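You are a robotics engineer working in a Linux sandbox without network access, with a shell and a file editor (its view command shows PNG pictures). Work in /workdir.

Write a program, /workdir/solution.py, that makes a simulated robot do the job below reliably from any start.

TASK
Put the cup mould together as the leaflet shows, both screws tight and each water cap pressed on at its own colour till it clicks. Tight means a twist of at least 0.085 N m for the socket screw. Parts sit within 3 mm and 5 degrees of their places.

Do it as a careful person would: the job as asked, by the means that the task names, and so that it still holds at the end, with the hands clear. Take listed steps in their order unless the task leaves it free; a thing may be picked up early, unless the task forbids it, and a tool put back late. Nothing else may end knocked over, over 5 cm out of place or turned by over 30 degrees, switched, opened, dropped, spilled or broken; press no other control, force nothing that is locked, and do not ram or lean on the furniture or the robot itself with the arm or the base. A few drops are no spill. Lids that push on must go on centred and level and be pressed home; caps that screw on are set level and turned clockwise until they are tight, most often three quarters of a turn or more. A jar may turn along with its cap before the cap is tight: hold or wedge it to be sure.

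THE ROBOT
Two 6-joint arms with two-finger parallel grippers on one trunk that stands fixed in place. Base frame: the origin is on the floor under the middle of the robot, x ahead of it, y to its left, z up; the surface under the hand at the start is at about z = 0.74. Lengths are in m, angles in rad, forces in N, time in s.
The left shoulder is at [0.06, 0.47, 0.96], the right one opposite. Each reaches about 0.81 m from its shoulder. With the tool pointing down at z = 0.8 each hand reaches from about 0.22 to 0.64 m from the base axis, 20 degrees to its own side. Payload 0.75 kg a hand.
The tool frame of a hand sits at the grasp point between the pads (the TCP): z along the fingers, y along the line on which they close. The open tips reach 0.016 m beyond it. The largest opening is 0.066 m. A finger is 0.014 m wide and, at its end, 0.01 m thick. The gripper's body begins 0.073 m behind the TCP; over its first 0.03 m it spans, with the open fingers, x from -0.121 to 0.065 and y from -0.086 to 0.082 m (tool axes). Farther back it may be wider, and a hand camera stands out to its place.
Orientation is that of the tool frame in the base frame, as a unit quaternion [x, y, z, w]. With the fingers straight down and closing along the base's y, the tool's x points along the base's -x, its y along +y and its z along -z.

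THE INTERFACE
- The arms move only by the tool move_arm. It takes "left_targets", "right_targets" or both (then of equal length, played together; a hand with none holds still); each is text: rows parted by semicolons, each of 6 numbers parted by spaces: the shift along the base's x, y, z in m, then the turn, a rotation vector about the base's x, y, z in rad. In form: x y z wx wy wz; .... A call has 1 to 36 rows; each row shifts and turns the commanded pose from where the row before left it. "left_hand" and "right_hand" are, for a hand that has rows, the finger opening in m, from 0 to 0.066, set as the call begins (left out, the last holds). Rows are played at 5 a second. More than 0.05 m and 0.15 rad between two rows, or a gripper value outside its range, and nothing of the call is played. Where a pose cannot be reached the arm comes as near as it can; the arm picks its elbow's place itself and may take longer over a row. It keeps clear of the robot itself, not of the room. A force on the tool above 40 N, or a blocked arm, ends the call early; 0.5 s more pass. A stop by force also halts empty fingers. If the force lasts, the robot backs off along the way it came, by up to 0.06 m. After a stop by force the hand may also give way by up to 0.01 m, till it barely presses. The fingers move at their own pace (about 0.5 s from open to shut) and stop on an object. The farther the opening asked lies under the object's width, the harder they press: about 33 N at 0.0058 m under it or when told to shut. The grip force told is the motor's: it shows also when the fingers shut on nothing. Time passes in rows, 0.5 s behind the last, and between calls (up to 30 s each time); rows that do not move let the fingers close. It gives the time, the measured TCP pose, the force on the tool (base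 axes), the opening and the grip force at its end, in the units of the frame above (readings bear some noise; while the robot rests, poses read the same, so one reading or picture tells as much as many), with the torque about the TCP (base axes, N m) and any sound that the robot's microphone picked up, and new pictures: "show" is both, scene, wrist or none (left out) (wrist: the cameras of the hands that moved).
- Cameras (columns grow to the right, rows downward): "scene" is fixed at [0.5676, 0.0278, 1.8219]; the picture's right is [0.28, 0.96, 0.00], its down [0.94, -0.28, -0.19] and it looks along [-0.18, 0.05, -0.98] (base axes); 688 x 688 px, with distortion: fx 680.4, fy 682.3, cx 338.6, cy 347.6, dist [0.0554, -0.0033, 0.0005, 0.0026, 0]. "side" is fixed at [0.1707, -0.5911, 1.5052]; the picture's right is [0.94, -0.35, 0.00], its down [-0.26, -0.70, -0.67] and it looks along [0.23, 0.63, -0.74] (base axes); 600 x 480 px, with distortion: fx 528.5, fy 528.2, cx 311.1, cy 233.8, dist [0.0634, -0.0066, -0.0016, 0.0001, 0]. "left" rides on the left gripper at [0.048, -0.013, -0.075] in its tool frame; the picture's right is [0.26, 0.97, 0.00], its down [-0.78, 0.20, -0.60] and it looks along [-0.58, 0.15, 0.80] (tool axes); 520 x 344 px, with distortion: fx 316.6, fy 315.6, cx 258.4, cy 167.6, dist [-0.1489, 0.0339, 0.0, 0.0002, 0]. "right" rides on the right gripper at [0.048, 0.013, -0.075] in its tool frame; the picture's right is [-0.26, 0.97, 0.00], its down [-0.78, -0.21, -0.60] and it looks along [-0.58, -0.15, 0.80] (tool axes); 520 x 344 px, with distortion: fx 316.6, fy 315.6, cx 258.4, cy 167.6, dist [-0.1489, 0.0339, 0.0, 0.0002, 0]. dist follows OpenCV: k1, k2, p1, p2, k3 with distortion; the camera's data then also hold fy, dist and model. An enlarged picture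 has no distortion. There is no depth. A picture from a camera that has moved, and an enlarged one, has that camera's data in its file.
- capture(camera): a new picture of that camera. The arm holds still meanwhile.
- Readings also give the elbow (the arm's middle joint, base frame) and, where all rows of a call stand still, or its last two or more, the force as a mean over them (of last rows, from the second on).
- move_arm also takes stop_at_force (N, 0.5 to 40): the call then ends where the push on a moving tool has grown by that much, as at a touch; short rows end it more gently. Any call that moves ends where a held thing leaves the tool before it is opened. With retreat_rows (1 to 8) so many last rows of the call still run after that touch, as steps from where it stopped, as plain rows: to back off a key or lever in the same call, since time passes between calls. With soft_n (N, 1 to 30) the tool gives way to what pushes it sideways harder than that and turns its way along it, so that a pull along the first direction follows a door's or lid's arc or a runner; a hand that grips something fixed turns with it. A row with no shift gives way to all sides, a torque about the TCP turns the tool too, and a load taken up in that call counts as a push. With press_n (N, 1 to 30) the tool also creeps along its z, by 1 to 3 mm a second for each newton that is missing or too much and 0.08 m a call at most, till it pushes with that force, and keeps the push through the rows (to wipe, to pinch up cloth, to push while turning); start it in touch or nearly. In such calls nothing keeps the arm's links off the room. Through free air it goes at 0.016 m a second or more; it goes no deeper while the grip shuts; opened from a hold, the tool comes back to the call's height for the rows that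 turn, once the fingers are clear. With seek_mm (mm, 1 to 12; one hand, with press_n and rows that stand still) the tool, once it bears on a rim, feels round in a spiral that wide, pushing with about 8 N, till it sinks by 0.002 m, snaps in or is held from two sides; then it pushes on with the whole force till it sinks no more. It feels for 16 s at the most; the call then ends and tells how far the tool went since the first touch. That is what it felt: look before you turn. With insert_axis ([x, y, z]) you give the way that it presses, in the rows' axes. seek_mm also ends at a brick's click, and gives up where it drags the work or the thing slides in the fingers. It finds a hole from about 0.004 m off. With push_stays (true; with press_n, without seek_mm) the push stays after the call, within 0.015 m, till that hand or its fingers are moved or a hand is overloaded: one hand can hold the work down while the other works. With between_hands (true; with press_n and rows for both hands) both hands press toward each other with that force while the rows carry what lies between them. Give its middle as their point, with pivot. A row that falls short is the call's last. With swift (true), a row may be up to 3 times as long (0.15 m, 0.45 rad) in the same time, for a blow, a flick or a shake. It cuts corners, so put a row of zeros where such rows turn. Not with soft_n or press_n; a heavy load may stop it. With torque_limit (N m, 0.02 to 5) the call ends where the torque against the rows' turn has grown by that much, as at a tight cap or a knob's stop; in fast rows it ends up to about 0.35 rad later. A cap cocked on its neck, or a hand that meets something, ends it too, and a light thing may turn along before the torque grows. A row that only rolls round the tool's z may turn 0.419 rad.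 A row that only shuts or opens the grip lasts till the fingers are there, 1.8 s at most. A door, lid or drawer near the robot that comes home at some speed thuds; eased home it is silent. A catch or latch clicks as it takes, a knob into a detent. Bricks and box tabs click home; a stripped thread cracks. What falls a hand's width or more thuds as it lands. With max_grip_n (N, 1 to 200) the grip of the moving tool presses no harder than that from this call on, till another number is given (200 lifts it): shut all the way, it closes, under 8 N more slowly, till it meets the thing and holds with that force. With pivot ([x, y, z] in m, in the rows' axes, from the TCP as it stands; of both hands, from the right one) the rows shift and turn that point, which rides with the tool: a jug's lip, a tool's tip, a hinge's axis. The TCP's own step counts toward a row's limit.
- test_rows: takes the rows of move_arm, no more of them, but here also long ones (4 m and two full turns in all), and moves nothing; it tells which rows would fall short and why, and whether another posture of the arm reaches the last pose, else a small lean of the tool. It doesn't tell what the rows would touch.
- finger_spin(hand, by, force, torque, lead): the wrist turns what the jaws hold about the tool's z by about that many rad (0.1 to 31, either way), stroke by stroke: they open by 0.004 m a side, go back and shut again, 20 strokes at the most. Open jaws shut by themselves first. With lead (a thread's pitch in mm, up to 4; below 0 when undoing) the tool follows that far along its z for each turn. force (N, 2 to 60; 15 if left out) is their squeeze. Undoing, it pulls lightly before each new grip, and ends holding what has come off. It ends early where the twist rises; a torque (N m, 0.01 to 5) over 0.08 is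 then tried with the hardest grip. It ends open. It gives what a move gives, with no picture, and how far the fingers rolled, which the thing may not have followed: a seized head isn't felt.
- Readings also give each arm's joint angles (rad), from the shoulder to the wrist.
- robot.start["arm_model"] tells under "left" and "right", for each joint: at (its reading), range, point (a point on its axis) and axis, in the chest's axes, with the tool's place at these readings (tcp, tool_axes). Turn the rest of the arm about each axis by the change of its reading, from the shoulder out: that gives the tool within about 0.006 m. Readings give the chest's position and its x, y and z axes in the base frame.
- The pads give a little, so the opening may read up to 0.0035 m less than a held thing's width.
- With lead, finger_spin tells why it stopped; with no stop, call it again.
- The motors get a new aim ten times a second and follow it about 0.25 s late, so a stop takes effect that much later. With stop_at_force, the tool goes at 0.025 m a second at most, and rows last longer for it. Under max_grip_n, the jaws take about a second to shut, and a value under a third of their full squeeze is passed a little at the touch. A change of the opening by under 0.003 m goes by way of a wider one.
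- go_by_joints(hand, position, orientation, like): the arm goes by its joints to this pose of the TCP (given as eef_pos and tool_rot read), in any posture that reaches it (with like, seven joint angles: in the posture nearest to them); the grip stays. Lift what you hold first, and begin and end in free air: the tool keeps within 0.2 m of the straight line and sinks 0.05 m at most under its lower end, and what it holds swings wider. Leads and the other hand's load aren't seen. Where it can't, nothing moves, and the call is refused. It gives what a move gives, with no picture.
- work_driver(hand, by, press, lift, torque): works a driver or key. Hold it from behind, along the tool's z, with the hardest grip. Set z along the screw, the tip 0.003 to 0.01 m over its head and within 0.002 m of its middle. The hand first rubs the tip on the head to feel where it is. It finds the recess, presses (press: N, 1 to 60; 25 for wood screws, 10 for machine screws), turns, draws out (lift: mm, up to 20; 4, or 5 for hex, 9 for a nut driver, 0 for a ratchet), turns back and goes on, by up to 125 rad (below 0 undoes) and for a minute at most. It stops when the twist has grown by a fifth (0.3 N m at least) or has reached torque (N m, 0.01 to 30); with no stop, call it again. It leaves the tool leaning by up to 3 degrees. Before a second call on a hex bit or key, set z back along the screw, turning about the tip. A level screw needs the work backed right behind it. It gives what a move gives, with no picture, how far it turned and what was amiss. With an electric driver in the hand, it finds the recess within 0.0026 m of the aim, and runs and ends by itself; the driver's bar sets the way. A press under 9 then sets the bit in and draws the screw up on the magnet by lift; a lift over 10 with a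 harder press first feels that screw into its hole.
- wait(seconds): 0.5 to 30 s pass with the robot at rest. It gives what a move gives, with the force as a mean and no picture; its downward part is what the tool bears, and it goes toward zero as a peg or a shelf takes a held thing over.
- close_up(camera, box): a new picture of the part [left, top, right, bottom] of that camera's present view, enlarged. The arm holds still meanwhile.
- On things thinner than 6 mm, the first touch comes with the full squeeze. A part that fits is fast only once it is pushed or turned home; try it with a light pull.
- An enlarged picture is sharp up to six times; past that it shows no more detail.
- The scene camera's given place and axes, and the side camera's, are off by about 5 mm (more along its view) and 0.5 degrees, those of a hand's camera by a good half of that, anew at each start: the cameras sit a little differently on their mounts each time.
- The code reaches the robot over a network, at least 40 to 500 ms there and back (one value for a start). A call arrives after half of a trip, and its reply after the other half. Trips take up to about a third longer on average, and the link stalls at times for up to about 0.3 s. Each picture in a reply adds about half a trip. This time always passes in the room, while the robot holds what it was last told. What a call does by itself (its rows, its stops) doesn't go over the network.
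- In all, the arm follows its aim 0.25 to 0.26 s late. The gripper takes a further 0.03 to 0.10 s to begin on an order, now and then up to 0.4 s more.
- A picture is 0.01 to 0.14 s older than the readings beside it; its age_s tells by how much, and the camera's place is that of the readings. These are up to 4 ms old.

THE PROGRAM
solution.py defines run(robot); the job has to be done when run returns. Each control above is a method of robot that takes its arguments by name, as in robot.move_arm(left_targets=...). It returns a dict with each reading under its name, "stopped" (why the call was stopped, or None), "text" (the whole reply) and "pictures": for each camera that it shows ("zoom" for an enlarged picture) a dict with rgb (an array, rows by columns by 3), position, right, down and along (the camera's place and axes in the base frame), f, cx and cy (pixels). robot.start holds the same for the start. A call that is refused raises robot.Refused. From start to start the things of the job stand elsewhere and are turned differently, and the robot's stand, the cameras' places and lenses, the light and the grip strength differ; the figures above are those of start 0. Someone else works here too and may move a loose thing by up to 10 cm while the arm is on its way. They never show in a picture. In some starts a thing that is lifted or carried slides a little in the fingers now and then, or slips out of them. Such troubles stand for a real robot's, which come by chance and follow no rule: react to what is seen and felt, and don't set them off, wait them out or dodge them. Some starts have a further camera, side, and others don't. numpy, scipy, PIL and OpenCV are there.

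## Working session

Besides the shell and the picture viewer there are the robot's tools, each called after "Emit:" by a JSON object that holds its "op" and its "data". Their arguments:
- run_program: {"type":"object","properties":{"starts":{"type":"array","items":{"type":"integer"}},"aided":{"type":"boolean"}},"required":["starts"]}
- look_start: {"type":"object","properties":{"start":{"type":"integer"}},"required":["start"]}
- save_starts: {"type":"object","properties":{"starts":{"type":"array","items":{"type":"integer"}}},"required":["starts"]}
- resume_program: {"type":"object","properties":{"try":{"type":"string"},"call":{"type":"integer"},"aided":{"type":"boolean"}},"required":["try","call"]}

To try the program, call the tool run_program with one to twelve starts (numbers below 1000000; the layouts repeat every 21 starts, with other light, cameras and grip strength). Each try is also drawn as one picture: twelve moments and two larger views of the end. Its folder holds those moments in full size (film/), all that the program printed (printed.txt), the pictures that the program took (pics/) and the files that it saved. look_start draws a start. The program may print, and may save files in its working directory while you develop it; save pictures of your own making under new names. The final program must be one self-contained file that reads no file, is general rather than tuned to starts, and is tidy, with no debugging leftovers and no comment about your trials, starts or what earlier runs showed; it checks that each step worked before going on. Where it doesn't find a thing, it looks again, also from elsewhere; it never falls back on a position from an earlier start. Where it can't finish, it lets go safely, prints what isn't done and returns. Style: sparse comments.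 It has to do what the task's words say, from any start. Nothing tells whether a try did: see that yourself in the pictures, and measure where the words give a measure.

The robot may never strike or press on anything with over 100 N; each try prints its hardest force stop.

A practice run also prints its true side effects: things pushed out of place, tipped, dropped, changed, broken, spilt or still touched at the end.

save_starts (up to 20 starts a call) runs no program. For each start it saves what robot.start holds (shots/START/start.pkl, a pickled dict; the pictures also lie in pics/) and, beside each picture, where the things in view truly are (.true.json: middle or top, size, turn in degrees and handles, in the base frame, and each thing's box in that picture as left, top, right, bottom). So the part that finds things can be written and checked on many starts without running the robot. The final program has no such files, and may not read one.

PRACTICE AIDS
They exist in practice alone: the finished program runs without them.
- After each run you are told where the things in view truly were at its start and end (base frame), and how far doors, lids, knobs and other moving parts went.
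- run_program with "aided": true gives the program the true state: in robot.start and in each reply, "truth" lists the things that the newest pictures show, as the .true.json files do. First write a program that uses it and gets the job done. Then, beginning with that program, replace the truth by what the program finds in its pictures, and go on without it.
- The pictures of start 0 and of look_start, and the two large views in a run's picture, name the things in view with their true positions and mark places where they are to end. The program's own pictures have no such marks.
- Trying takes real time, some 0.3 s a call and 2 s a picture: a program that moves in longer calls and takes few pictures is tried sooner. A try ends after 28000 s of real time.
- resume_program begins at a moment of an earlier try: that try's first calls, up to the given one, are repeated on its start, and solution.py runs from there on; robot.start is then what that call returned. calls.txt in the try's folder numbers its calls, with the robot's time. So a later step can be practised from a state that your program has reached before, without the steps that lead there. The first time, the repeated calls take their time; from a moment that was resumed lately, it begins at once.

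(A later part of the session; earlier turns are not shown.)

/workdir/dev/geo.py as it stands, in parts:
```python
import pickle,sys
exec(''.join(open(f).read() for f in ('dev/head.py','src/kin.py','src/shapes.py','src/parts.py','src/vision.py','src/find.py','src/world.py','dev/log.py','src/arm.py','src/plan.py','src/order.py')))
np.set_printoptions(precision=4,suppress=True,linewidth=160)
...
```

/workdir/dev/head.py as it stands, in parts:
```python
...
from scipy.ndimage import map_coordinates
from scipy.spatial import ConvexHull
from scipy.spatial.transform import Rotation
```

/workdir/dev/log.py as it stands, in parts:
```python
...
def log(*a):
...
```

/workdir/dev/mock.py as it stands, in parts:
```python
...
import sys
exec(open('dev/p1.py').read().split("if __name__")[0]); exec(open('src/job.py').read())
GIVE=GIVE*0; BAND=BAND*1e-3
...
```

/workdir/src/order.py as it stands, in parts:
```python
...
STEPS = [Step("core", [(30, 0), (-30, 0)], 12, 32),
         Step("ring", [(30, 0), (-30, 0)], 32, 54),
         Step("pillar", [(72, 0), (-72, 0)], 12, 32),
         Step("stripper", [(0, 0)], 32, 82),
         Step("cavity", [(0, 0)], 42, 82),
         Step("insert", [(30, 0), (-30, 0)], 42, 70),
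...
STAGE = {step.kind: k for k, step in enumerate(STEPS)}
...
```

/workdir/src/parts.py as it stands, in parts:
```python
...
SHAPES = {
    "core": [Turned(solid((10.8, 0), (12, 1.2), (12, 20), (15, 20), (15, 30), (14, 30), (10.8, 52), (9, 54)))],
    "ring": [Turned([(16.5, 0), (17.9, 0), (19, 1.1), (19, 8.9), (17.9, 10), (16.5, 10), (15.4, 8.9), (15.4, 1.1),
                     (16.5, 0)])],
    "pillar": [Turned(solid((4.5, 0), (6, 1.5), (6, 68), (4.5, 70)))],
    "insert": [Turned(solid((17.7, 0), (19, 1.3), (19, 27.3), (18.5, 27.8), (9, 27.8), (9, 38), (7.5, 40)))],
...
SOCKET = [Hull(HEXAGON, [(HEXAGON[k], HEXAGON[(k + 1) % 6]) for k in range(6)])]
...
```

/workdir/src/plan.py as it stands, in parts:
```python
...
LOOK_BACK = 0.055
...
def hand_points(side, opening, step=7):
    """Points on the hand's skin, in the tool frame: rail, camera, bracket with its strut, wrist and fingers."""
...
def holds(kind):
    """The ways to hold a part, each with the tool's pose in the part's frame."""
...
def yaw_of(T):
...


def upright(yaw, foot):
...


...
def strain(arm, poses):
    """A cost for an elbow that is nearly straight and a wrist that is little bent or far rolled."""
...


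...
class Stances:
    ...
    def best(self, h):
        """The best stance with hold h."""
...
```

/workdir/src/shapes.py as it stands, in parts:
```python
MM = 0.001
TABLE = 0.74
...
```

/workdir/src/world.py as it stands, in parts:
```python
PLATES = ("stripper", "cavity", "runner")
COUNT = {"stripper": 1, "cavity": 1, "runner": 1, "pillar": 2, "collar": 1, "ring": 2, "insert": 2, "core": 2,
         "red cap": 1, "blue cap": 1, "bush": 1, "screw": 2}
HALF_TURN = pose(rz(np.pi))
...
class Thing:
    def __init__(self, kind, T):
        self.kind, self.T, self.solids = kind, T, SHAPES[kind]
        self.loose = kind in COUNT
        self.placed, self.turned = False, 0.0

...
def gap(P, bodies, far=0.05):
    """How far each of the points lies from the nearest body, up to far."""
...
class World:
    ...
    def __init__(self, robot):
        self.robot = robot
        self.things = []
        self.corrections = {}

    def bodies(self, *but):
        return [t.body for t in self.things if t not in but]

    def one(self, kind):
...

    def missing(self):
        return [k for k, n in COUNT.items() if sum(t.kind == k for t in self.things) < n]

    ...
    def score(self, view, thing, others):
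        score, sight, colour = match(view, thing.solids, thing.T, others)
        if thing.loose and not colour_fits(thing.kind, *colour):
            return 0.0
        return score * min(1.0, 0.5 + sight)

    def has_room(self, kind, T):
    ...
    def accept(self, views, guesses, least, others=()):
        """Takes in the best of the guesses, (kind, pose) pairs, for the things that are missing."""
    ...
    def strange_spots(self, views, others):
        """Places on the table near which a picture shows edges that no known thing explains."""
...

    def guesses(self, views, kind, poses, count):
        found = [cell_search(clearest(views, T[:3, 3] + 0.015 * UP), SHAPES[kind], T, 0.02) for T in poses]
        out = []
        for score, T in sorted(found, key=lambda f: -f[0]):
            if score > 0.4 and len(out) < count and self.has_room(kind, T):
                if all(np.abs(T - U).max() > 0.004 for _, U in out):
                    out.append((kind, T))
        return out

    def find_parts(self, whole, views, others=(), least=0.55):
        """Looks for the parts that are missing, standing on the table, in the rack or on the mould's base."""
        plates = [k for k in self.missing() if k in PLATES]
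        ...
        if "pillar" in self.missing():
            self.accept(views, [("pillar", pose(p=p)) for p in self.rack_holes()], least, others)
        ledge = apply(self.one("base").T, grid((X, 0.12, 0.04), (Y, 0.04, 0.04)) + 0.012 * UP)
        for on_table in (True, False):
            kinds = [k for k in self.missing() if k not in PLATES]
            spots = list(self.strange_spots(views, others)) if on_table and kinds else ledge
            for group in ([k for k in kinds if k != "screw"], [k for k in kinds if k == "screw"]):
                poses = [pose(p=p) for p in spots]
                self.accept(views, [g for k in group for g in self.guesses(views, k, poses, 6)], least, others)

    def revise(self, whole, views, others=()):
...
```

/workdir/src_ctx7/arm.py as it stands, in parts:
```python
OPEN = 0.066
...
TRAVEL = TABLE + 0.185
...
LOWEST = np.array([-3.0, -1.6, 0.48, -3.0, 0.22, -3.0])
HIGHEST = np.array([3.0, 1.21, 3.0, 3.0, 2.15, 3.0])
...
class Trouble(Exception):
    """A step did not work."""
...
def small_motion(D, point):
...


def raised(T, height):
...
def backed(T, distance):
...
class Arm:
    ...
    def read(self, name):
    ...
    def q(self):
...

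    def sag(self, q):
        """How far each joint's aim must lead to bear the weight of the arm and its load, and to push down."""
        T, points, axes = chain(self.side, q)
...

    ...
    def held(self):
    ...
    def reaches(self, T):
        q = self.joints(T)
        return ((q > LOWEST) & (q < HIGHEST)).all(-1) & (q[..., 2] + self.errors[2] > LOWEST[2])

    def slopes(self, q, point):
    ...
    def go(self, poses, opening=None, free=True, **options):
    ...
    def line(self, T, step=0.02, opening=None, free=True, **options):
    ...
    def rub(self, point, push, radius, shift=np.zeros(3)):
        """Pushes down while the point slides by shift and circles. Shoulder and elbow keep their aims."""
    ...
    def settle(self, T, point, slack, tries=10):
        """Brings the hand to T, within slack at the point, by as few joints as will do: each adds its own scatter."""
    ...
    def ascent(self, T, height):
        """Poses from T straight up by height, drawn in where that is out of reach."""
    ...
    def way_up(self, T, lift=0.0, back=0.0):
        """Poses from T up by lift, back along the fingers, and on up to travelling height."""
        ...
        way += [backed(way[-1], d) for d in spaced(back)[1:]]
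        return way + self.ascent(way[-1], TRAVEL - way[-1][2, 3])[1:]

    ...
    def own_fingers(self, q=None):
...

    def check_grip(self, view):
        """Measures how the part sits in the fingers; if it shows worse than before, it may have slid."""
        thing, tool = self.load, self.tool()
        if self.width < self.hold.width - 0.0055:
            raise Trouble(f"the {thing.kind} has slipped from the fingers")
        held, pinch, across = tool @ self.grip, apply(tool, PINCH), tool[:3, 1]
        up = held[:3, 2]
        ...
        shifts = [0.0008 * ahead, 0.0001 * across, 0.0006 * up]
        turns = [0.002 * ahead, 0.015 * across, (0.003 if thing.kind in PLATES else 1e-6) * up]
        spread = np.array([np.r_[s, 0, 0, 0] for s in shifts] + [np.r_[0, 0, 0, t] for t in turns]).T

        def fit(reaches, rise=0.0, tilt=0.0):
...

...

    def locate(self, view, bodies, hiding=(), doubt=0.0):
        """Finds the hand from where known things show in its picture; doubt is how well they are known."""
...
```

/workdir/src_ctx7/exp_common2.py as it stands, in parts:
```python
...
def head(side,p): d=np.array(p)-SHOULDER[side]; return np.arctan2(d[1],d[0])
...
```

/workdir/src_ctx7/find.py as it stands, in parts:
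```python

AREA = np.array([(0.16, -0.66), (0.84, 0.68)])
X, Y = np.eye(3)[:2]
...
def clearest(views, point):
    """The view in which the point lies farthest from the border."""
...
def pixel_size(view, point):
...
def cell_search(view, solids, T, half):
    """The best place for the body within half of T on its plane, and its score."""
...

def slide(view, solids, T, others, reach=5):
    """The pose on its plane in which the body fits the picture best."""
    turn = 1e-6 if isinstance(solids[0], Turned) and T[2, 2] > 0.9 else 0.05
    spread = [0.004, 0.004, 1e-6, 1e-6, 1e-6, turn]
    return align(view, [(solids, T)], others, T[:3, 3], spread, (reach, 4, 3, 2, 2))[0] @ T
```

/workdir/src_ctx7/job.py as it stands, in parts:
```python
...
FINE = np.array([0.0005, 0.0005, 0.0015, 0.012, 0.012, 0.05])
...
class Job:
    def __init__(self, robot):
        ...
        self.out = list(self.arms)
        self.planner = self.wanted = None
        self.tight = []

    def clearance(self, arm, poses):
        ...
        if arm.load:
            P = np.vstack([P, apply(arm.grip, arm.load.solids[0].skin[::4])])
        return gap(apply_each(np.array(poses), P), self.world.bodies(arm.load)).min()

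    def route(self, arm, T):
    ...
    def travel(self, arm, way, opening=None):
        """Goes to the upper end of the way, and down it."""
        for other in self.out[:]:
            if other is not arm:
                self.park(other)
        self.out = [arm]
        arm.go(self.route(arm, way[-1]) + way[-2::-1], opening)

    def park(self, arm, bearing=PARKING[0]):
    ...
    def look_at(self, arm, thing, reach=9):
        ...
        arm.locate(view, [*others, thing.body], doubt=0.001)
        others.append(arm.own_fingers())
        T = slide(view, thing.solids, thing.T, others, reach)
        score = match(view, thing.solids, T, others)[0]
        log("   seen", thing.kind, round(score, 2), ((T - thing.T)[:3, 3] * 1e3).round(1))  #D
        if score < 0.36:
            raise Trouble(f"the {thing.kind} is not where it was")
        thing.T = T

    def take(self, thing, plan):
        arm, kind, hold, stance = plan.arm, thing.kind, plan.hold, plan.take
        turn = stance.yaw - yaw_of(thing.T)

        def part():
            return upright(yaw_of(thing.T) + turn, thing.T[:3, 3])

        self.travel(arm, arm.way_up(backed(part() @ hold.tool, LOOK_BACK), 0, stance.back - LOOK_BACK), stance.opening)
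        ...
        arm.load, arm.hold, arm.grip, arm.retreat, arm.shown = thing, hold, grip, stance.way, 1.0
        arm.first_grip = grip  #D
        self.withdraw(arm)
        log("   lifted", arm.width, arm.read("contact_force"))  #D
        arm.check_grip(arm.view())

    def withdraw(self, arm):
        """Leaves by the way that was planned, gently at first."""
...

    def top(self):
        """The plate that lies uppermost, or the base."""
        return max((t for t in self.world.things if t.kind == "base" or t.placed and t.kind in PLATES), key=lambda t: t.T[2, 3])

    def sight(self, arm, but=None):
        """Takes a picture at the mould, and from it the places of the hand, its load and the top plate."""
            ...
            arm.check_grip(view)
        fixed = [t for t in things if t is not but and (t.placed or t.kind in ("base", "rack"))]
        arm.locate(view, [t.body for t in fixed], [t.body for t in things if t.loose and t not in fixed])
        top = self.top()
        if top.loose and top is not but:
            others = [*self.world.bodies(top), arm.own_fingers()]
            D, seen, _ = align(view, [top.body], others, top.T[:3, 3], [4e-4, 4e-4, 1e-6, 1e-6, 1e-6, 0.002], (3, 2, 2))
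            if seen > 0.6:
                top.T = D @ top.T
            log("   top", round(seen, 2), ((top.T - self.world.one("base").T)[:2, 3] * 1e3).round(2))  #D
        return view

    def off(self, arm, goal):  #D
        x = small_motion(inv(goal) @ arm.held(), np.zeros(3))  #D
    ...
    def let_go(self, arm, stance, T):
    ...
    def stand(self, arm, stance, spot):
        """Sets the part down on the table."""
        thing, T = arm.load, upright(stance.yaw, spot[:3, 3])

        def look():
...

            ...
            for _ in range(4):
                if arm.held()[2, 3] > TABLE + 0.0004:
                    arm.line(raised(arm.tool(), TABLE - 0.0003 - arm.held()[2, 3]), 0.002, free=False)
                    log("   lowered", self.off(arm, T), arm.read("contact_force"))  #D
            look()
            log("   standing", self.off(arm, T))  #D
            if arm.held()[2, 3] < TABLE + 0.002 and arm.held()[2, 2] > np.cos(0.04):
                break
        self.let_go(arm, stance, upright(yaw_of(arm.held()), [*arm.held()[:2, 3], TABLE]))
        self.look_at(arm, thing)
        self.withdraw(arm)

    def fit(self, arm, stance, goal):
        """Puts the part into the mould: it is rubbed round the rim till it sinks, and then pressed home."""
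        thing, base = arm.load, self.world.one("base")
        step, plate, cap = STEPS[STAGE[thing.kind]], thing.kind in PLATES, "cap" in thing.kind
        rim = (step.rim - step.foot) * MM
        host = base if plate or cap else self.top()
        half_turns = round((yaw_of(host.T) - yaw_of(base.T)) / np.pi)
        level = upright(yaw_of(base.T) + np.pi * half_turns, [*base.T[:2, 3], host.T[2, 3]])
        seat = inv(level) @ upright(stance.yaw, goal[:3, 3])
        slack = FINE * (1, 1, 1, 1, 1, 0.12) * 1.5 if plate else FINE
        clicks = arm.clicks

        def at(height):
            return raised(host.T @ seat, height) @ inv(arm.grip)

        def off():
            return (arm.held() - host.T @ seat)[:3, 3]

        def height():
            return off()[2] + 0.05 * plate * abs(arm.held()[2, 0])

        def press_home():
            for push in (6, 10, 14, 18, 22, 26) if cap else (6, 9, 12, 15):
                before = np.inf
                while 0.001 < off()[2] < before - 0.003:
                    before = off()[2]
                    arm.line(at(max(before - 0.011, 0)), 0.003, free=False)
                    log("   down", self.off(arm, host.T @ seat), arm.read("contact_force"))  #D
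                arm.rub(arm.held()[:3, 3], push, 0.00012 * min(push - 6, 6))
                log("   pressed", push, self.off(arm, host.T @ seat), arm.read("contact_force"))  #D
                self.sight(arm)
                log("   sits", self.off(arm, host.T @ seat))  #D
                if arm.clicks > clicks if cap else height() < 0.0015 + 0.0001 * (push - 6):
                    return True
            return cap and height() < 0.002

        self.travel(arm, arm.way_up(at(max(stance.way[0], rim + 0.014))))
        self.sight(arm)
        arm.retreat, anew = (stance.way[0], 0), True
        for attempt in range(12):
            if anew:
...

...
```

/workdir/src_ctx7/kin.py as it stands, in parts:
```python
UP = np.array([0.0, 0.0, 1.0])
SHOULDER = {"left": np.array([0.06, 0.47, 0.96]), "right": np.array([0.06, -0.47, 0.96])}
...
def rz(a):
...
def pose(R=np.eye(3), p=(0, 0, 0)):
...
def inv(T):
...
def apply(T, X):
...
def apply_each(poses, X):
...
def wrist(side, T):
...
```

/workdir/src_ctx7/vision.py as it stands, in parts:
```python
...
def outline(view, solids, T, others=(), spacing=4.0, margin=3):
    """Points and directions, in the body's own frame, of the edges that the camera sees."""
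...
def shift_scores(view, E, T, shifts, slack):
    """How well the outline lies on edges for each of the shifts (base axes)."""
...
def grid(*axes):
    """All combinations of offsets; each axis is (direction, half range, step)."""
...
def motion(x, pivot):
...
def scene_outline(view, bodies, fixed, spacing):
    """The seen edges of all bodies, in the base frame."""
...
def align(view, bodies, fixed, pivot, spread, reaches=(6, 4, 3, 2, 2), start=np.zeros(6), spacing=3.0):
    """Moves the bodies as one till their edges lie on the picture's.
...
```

```bash
cd /workdir && python3 - <<'EOF'
def rep(a,b):
    global s
    assert s.count(a)==1,(s.count(a),a)
    s=s.replace(a,b)
p='dev/head.py'; s=open(p).read()
rep('import ConvexHull','import ConvexHull, cKDTree'); open(p,'w').write(s)

p='src/arm.py'; s=open(p).read()
rep('''        return ((q > LOWEST) & (q < HIGHEST)).all(-1) & (q[..., 2] + self.errors[2] > LOWEST[2])
''','''        near = np.linalg.norm([wrist(self.side, T)[..., :2], T[..., :2, 3] - SHOULDER[self.side][:2]], axis=-1).min(0) < 0.2
        near |= (T[..., 0, 3] < 0.24) & (T[..., 2, 3] < 0.9)
        return ((q > LOWEST) & (q < HIGHEST)).all(-1) & (q[..., 2] + self.errors[2] > LOWEST[2]) & ~near
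''')
rep('''        return way + self.ascent(way[-1], TRAVEL - way[-1][2, 3])[1:]''',
'''        return way + self.ascent(way[-1], TRAVEL + 0.035 * self.holds("key") - way[-1][2, 3])[1:]''')
rep('''    def sag(self, q):''','''    def holds(self, kind):
        return self.load is not None and self.load.kind == kind

    def sag(self, q):''')
rep('(0.003 if thing.kind in PLATES else 1e-6)','(1e-6 if thing.round else 0.003)')
rep('''    def check_grip(self, view):
        """Measures how the part sits in the fingers; if it shows worse than before, it may have slid."""
        thing, tool = self.load, self.tool()
        if self.width < self.hold.width - 0.0055:
            raise Trouble(f"the {thing.kind} has slipped from the fingers")
''','''    def lost_load(self):
        return self.width < self.hold.width - 0.0055

    def feel_load(self):
        if self.lost_load():
            raise Trouble(f"the {self.load.kind} has slipped from the fingers")

    def check_grip(self, view):
        """Measures how the part sits in the fingers; if it shows worse than before, it may have slid."""
        self.feel_load()
        thing, tool = self.load, self.tool()
''')
open(p,'w').write(s)

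p='src/find.py'; s=open(p).read()
rep('AREA = np.array([(0.16, -0.66)','AREA = np.array([(0.2, -0.66)')
rep('''def slide(view, solids, T, others, reach=5):
    """The pose on its plane in which the body fits the picture best."""
    turn = 1e-6 if isinstance(solids[0], Turned) and T[2, 2] > 0.9 else 0.05
    spread = [0.004, 0.004, 1e-6, 1e-6, 1e-6, turn]
    return align(view, [(solids, T)], others, T[:3, 3], spread, (reach, 4, 3, 2, 2))[0] @ T
''','''def slide(view, solids, T, others, reach=5, rise=1e-6):
    """The pose on its plane, give or take rise, in which the body fits the picture best."""
    turn = 1e-6 if isinstance(solids[0], Turned) and abs(T[2, 2]) > 0.9 else 0.06
    spread, middle = [0.004, 0.004, rise, 1e-6, 1e-6, turn], apply(T, (solids[0].lo + solids[0].hi) / 2)
    return align(view, [(solids, T)], others, middle, spread, (reach, 4, 3, 2, 2))[0] @ T


def pinpoint(view, bodies, others, pivot, doubt):
    """Like align, after a search across the view as wide as the doubt, a covariance, calls for."""
    size, E = pixel_size(view, pivot), scene_outline(view, bodies, others, 5)
    if len(E) < 8:
        return np.eye(4), 0.0, doubt
    axes = [(a, 2 * np.sqrt(a @ doubt[:3, :3] @ a), 2 * size) for a in view.T[:3, :2].T]
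    shifts = grid(*axes)
    costs = (shifts @ np.linalg.inv(doubt[:3, :3] + np.eye(3) * (2 * size) ** 2) * shifts).sum(1)
    start = shifts[(shift_scores(view, E, np.eye(4), shifts, 4) - 0.004 * costs).argmax()]
    return align(view, bodies, others, pivot, np.linalg.cholesky(doubt), (6, 4, 3, 2, 2), np.r_[start, 0, 0, 0])


def socket_heading(views, screw, others):
    """The heading of a corner of the screw's socket, but for sixths of a turn, and how clearly it shows."""
    yaws, scores = np.radians(np.arange(0, 60, 2)), np.zeros(30)
    for view in views:
        T = pinpoint(view, [(SHAPES["screw"], screw)], others, screw[:3, 3], np.diag([0.0007] * 3 + [1e-6] * 3) ** 2)[0] @ screw
        for k, yaw in enumerate(yaws):
            turned = pose(rz(yaw), T[:3, 3])
            E = outline(view, SOCKET, turned, others, 1.5)
            if len(E) > 8:
                scores[k] += shift_scores(view, E, turned, grid((X, 0.0002, 0.0001), (Y, 0.0002, 0.0001)), 1).max() / len(views)
    wave = (scores - scores.min()) ** 2 @ np.exp(6j * yaws)
    return np.angle(wave) / 6, np.ptp(scores)
''')
open(p,'w').write(s)

p='src/world.py'; s=open(p).read()
rep('''        self.loose = kind in COUNT
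''','''        self.loose, self.round = kind in COUNT, isinstance(self.solids[0], Turned)
''')
rep('''        self.corrections = {}
''','''        self.corrections = {}
        self.upset, self.not_there = set(), []
''')
rep('''        return score * min(1.0, 0.5 + sight)
''','''        errors = sum(np.linalg.norm(t.middle - thing.middle) < 0.006 and t.T[:3, 2] @ thing.T[:3, 2] > 0.8 for t in self.not_there)
        return score * min(1.0, 0.5 + sight) - 0.06 * errors
''')
rep('''                if all(np.abs(T - U).max() > 0.004 for _, U in out):
''','''                if all(np.linalg.norm((T - U)[:3, 3]) > 0.004 + 0.006 * (T[2, 2] < 0.9) or T[:3, 2] @ U[:3, 2] < 0.8 for _, U in out):
''')
rep('''    def guesses(self, views, kind, poses, count):
        found = [cell_search(clearest(views, T[:3, 3] + 0.015 * UP), SHAPES[kind], T, 0.02) for T in poses]
        out = []
''','''    def postures(self, kind):
        """How such a part may stand or, once it has been upset, lie on a level face."""
        rests = SHAPES[kind][0].rests() if kind in self.upset else []
        lying = [pose(rz(a)) @ T for T in rests if T[2, 2] > -0.9 for a in np.arange(24) * np.pi / 12]
        return [np.eye(4), *lying, *(T for T in rests if T[2, 2] < -0.9 and kind not in ("ring", "collar", "pillar"))]

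    def guesses(self, views, kind, spots):
        postures = self.postures(kind)
        found = [cell_search(clearest(views, p + 0.015 * UP), SHAPES[kind], pose(p=p) @ T, 0.02) for p in spots for T in postures]
        out, count = [], 6 if len(postures) == 1 else 14
''')
rep('''        ledge = apply(self.one("base").T, grid((X, 0.12, 0.04), (Y, 0.04, 0.04)) + 0.012 * UP)
        for on_table in (True, False):
            kinds = [k for k in self.missing() if k not in PLATES]
            spots = list(self.strange_spots(views, others)) if on_table and kinds else ledge
            for group in ([k for k in kinds if k != "screw"], [k for k in kinds if k == "screw"]):
                poses = [pose(p=p) for p in spots]
                self.accept(views, [g for k in group for g in self.guesses(views, k, poses, 6)], least, others)
''','''        top = self.top()
        decks = [*apply(self.one("base").T, grid((X, 0.12, 0.04), (Y, 0.04, 0.04)) + 0.012 * UP)]
        if top.kind == "runner":
            decks += [*apply(top.T, grid((X, 0.08, 0.04), (Y, 0.01, 0.01)) + 0.014 * UP)]
        for on_table in (True, False):
            kinds = [k for k in self.missing() if k not in PLATES]
            spots = list(self.strange_spots(views, others)) if on_table and kinds else decks
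            for group in ([k for k in kinds if k != "screw"], [k for k in kinds if k == "screw"]):
                self.accept(views, [g for k in group for g in self.guesses(views, k, spots)], least + 0.05 * (not on_table), others)
''')
rep('''    def missing(self):''','''    def top(self):
        """The plate that lies uppermost in the mould, or the base."""
        return max((t for t in self.things if t.kind == "base" or t.placed and t.kind in PLATES), key=lambda t: t.T[2, 3])

    def missing(self):''')
open(p,'w').write(s)

p='src/order.py'; s=open(p).read()
s+='''
    def meeting(self, giver, taker, hold):
        """The key's pose, in the giver's terms, in which the two hands meet at most ease."""
        heading, height = -np.sign(SHOULDER[giver.side][1]) * np.pi / 2, TRAVEL + 0.036 - giver.hold.tool[2, 3]
        places = grid((X, 0.1, 0.025), (Y, 0.1, 0.025)) + (0.38, 0, height)
        poses = np.array([upright(heading + turn, p) for p in places for turn in (-0.3, -0.15, 0, 0.15, 0.3)])
        tools = ((giver, poses @ giver.hold.tool), (taker, poses @ HALF_TURN @ hold.tool))
        return poses[sum(strain(arm, T) + strain(arm, backed(T, LOOK_BACK)) for arm, T in tools).argmin()]
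'''
open(p,'w').write(s)

p='src/job.py'; s=open(p).read()
rep('''        self.planner = self.wanted = None
        self.tight = []
''','''        self.planner = self.move = self.key_plans = None
        self.seated, self.tight = [], []

    def other(self, arm):
        return self.arms[1 - self.arms.index(arm)]
''')
rep('''        return gap(apply_each(np.array(poses), P), self.world.bodies(arm.load)).min()
''','''        P, other = apply_each(np.array(poses), P), self.other(arm)
        beside = cKDTree(apply(other.tool(), hand_points(other.side, OPEN, 20))).query(P)[0].min() - 0.015
        return min(gap(P, self.world.bodies(arm.load)).min(), beside)
''')
rep('''            P = np.vstack([P, apply(arm.grip, arm.load.solids[0].skin[::4])])''','''            P = np.vstack([P, *(apply(arm.grip, s.skin[::4]) for s in arm.load.solids)])''')
rep('''        for other in self.out[:]:
            if other is not arm:
                self.park(other)
        self.out = [arm]
        arm.go(''','''        other = self.other(arm)
        if other in self.out and not other.load:
            self.park(other)
        self.out = [arm] + [other] * (other in self.out)
        arm.go(''')
rep('''        others.append(arm.own_fingers())
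        T = slide(view, thing.solids, thing.T, others, reach)
''','''        others += [arm.own_fingers(), self.other(arm).own_fingers()]
        T = slide(view, thing.solids, thing.T, others, reach, 0.004 if self.other(arm).load is thing else 1e-6)
''')
rep('''        if score < 0.36:
            raise''','''        if score < 0.36:
            world.not_there.append(Thing(thing.kind, thing.T))
            raise''')
rep('''        turn = stance.yaw - yaw_of(thing.T)

        def part():
            return upright(yaw_of(thing.T) + turn, thing.T[:3, 3])
''','''        turn, giver = stance.turn, self.other(arm)

        def part():
            return thing.T @ turn
''')
rep('''        arm.first_grip = grip  #D
        self.withdraw(arm)
''','''        arm.first_grip = grip  #D
        if giver.load is thing:
            self.let_go(giver, stance, arm.held())
            self.withdraw(giver)
        self.withdraw(arm)
''')
rep('''    def top(self):
        """The plate that lies uppermost, or the base."""
        return max((t for t in self.world.things if t.kind == "base" or t.placed and t.kind in PLATES), key=lambda t: t.T[2, 3])

''','')
s=s.replace('self.top()','self.world.top()')
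rep('''        fixed = [t for t in things if t is not but and (t.placed or t.kind in ("base", "rack"))]
        arm.locate(view, [t.body for t in fixed], [t.body for t in things if t.loose and t not in fixed])
''','''        fixed = [t for t in things if t is not but and (t.placed or t.kind in ("base", "rack", "holder"))]
        hiding = [t.body for t in things if t.kind != "leaflet" and t not in fixed]
        arm.locate(view, [t.body for t in fixed], [*hiding, self.other(arm).own_fingers()])
''')
rep('''        thing, T = arm.load, upright(stance.yaw, spot[:3, 3])
''','''        thing, T = arm.load, spot @ stance.turn

        def height():
            return (arm.held() - T)[2, 3]
''')
rep('''                if arm.held()[2, 3] > TABLE + 0.0004:
                    arm.line(raised(arm.tool(), TABLE - 0.0003 - arm.held()[2, 3]), 0.002, free=False)
''','''                if height() > 0.0004:
                    arm.line(raised(arm.tool(), -0.0003 - height()), 0.002, free=False)
''')
rep('''            if arm.held()[2, 3] < TABLE + 0.002 and arm.held()[2, 2] > np.cos(0.04):
                break
        self.let_go(arm, stance, upright(yaw_of(arm.held()), [*arm.held()[:2, 3], TABLE]))
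''','''            if height() < 0.002 and (thing.fallen or arm.held()[2, 2] > np.cos(0.04)):
                break
        x = small_motion(arm.held() @ inv(T), T[:3, 3]) * (1, 1, 0, 0, 0, 1)
        self.let_go(arm, stance, motion(x, T[:3, 3]) @ T)
''')
a=s.index('    def fit(self, arm, stance, goal):')
s=s[:a]+'''    def fit(self, arm, stance, goal):
        """Puts the part into the mould: it is rubbed round the rim till it sinks, and then pressed home."""
        thing, base = arm.load, self.world.one("base")
        step, plate, cap = STEPS[STAGE[thing.kind]], thing.kind in PLATES, "cap" in thing.kind
        rim = (step.rim - step.foot) * MM
        host = base if plate or cap else self.world.top()
        half_turns = round((yaw_of(host.T) - yaw_of(base.T)) / np.pi)
        level = upright(yaw_of(base.T) + np.pi * half_turns, [*base.T[:2, 3], host.T[2, 3]])
        seat = inv(level) @ goal @ stance.turn
        slack = FINE * (1, 1, 1, 1, 1, 0.12) * 1.5 if plate else FINE
        clicks = arm.clicks

        def at(height):
            return raised(host.T @ seat, height) @ inv(arm.grip)

        def off():
            return (arm.held() - host.T @ seat)[:3, 3]

        def height():
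            return off()[2] + 0.05 * plate * abs(arm.held()[2, 0])

        def rub_in():
            anew = True
            for attempt in range(12):
                if anew:
                    arm.line(at(rim + 0.006), 0.005, free=attempt == 0)
                    self.sight(arm)
                    log("   hover", self.off(arm, host.T @ seat))  #D
                    arm.settle(at(rim + 0.004), goal[:3, 3] + rim * UP, slack, 4)
                    log("   ready", self.off(arm, host.T @ seat))  #D
                    arm.line(at(rim - 0.0005), 0.002, free=False)
                    log("   touch", self.off(arm, host.T @ seat), arm.read("contact_force"))  #D
                arm.rub(arm.held()[:3, 3], 6 + attempt % 3, 0.001 + 0.0004 * min(attempt, 6), -off() * (1, 1, 0))
                log("   rubbed", self.off(arm, host.T @ seat), arm.read("contact_force"))  #D
                self.sight(arm)
                log("   now at", self.off(arm, host.T @ seat))  #D
                if height() < rim - 0.004 and np.hypot(*off()[:2]) < 0.007:
                    log("NOTE slow fit", thing.kind, attempt) if attempt > 2 else 0  #D
                    return
                anew = attempt % 3 == 2 or arm.held()[2, 2] < np.cos(0.035)
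            raise Trouble(f"the {thing.kind} does not go in")

        def lower():
            before = np.inf
            while 0.001 < off()[2] < before - 0.003:
                before = off()[2]
                arm.line(at(max(before - 0.011, 0)), 0.003, free=False)
                log("   down", self.off(arm, host.T @ seat), arm.read("contact_force"))  #D

        def press_home():
            for push in (6, 10, 14, 18, 22, 26) if cap else (6, 9, 12):
                lower()
                arm.rub(arm.held()[:3, 3], push, 0.00017 * min(push - 6, 6), -off() * (1, 1, 0) * (push > 6))
                log("   pressed", push, self.off(arm, host.T @ seat), arm.read("contact_force"))  #D
                self.sight(arm)
                log("   sits", self.off(arm, host.T @ seat))  #D
                if arm.clicks > clicks if cap else height() < 0.0015 + 0.0001 * (push - 6):
                    return True
            return False

        self.travel(arm, arm.way_up(at(max(stance.way[0], rim + 0.014))))
        self.sight(arm)
        arm.retreat = (stance.way[0], 0)
        if thing.kind == "screw":
            arm.line(at(rim + 0.005), 0.005)
            mouth = raised(host.T @ seat, rim)
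            self.peck(arm, mouth, host, self.posts(arm, mouth[:3, 3], [at(0), at(0.04)]), 0.005)
            lower()
            self.park(self.other(arm))
            home = False
        else:
            rub_in()
            home = press_home()
        self.let_go(arm, stance, host.T @ seat)
        self.confirm(arm, thing, max(height_left, 0), home) if False else None
'''
open(p,'w').write(s)
EOF
echo ok
```

```text
ok
```

```bash
cd /workdir; ls; wc -l src/*.py dev/head.py dev/log.py dev/main.py; cat dev/head.py; cat dev/build.py; cat dev/main.py; cat dev/log.py
```

```text
dev
my
pics
runs
shots
solution.py
src
src_ctx4
src_ctx5
src_ctx6
src_ctx7
start0
   365 src/arm.py
    31 src/exp_common.py
    33 src/exp_common2.py
   146 src/find.py
   303 src/job.py
    98 src/kin.py
   219 src/order.py
    52 src/parts.py
   260 src/plan.py
   151 src/shapes.py
   177 src/vision.py
   254 src/world.py
    10 dev/head.py
    41 dev/log.py
    16 dev/main.py
  2156 total
import re
from collections import namedtuple
from functools import lru_cache
from itertools import combinations, product

import cv2
import numpy as np
from scipy.ndimage import map_coordinates
from scipy.spatial import ConvexHull, cKDTree
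from scipy.spatial.transform import Rotation
import sys
main=sys.argv[1] if len(sys.argv)>1 else 'dev/main.py'
files=['dev/head.py']+[f'src/{n}.py' for n in('kin','shapes','parts','vision','find','world')]+['dev/log.py']+[f'src/{n}.py' for n in('arm','plan','order','job')]+[main]
s=''.join(open(f).read() for f in files)
open('solution.py','w').write(s); compile(s,'solution.py','exec')


def run(robot):
    LOGFILE.append(open("log.txt", "w"))
    robot = Counted(robot)
    try:
        job = Job(robot)
        WORLD.append(job.world)
        job.work()
    except Exception:
        traceback.print_exc(file=LOGFILE[0])
        NOTES.append(traceback.format_exc()[-300:])
    log("NOTE end")
    dump()
    LOGFILE[0].close()
    print("\n".join(NOTES[-14:]))


import pickle, time, traceback
np.set_printoptions(precision=4, suppress=True, linewidth=200)
LOG, SNAPS, NOTES, WORLD, DATA = [], [], [], [], []
def dump():
    def flat(x):
        return dict(rgb=x.rgb, T=x.T, f=x.f, c=x.c, dist=x.dist) if isinstance(x, View) else x
    pickle.dump((LOG, SNAPS), open('log.pkl', 'wb'))
    pickle.dump([[flat(x) for x in d] for d in DATA], open('data.pkl', 'wb'))
CALLS = [0, 0.0, time.time(), 0]
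LOGFILE = []
def log(*a):
    head = f"[{CALLS[0]} p{CALLS[3]} {CALLS[1]:.0f}s {time.time() - CALLS[2]:.0f}r]"
    print(head, *a, flush=True, file=LOGFILE[0] if LOGFILE else None)
    if str(a[0]).startswith(("TROUBLE", "NOTE")):
        NOTES.append(head + " " + " ".join(map(str, a))[:110])
def snapshot(arm):
    w = WORLD[0]
    SNAPS.append(dict(p=CALLS[3], side=arm.side, q=arm.q, errors=arm.errors.copy(), cov=arm.cov.copy(), mount=arm.mount, width=arm.width,
                      load=w.things.index(arm.load) if arm.load in w.things else None, grip=arm.grip, tool=arm.tool(),
                      things=[(t.kind, t.T.copy(), t.placed) for t in w.things], corrections=dict(w.corrections)))
class Counted:
    def __init__(s, robot):
        s.robot, s.start, s.Refused = robot, robot.start, robot.Refused
        s.seen = {}
    def __getattr__(s, name):
        def f(**k):
            CALLS[0] += 1
            r = getattr(s.robot, name)(**k)
            CALLS[1] = r.get("t", CALLS[1])
            CALLS[3] += bool(r.get("pictures"))
            if name not in ("capture", "close_up"):
                odd = [l for l in r["text"].split("\n") if not l.startswith(("t:", "left_", "right_", "chest", "stops so far")) and "joints allow" not in l]
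                if odd: log("      TEXT", " | ".join(odd)[:300])
            for x in r.get("truth") or []:
                if "screw" in x["name"] and x["foot_top_z"][0] > 0.8:
                    key = tuple(np.round(x["centre"][:2], 2)); val = (x["foot_top_z"], x.get("yaw"))
                    if s.seen.get(key) != val and x["foot_top_z"][0] < 0.815: s.seen[key] = val; log("      TRUTH", x)
            return r
        return f
```

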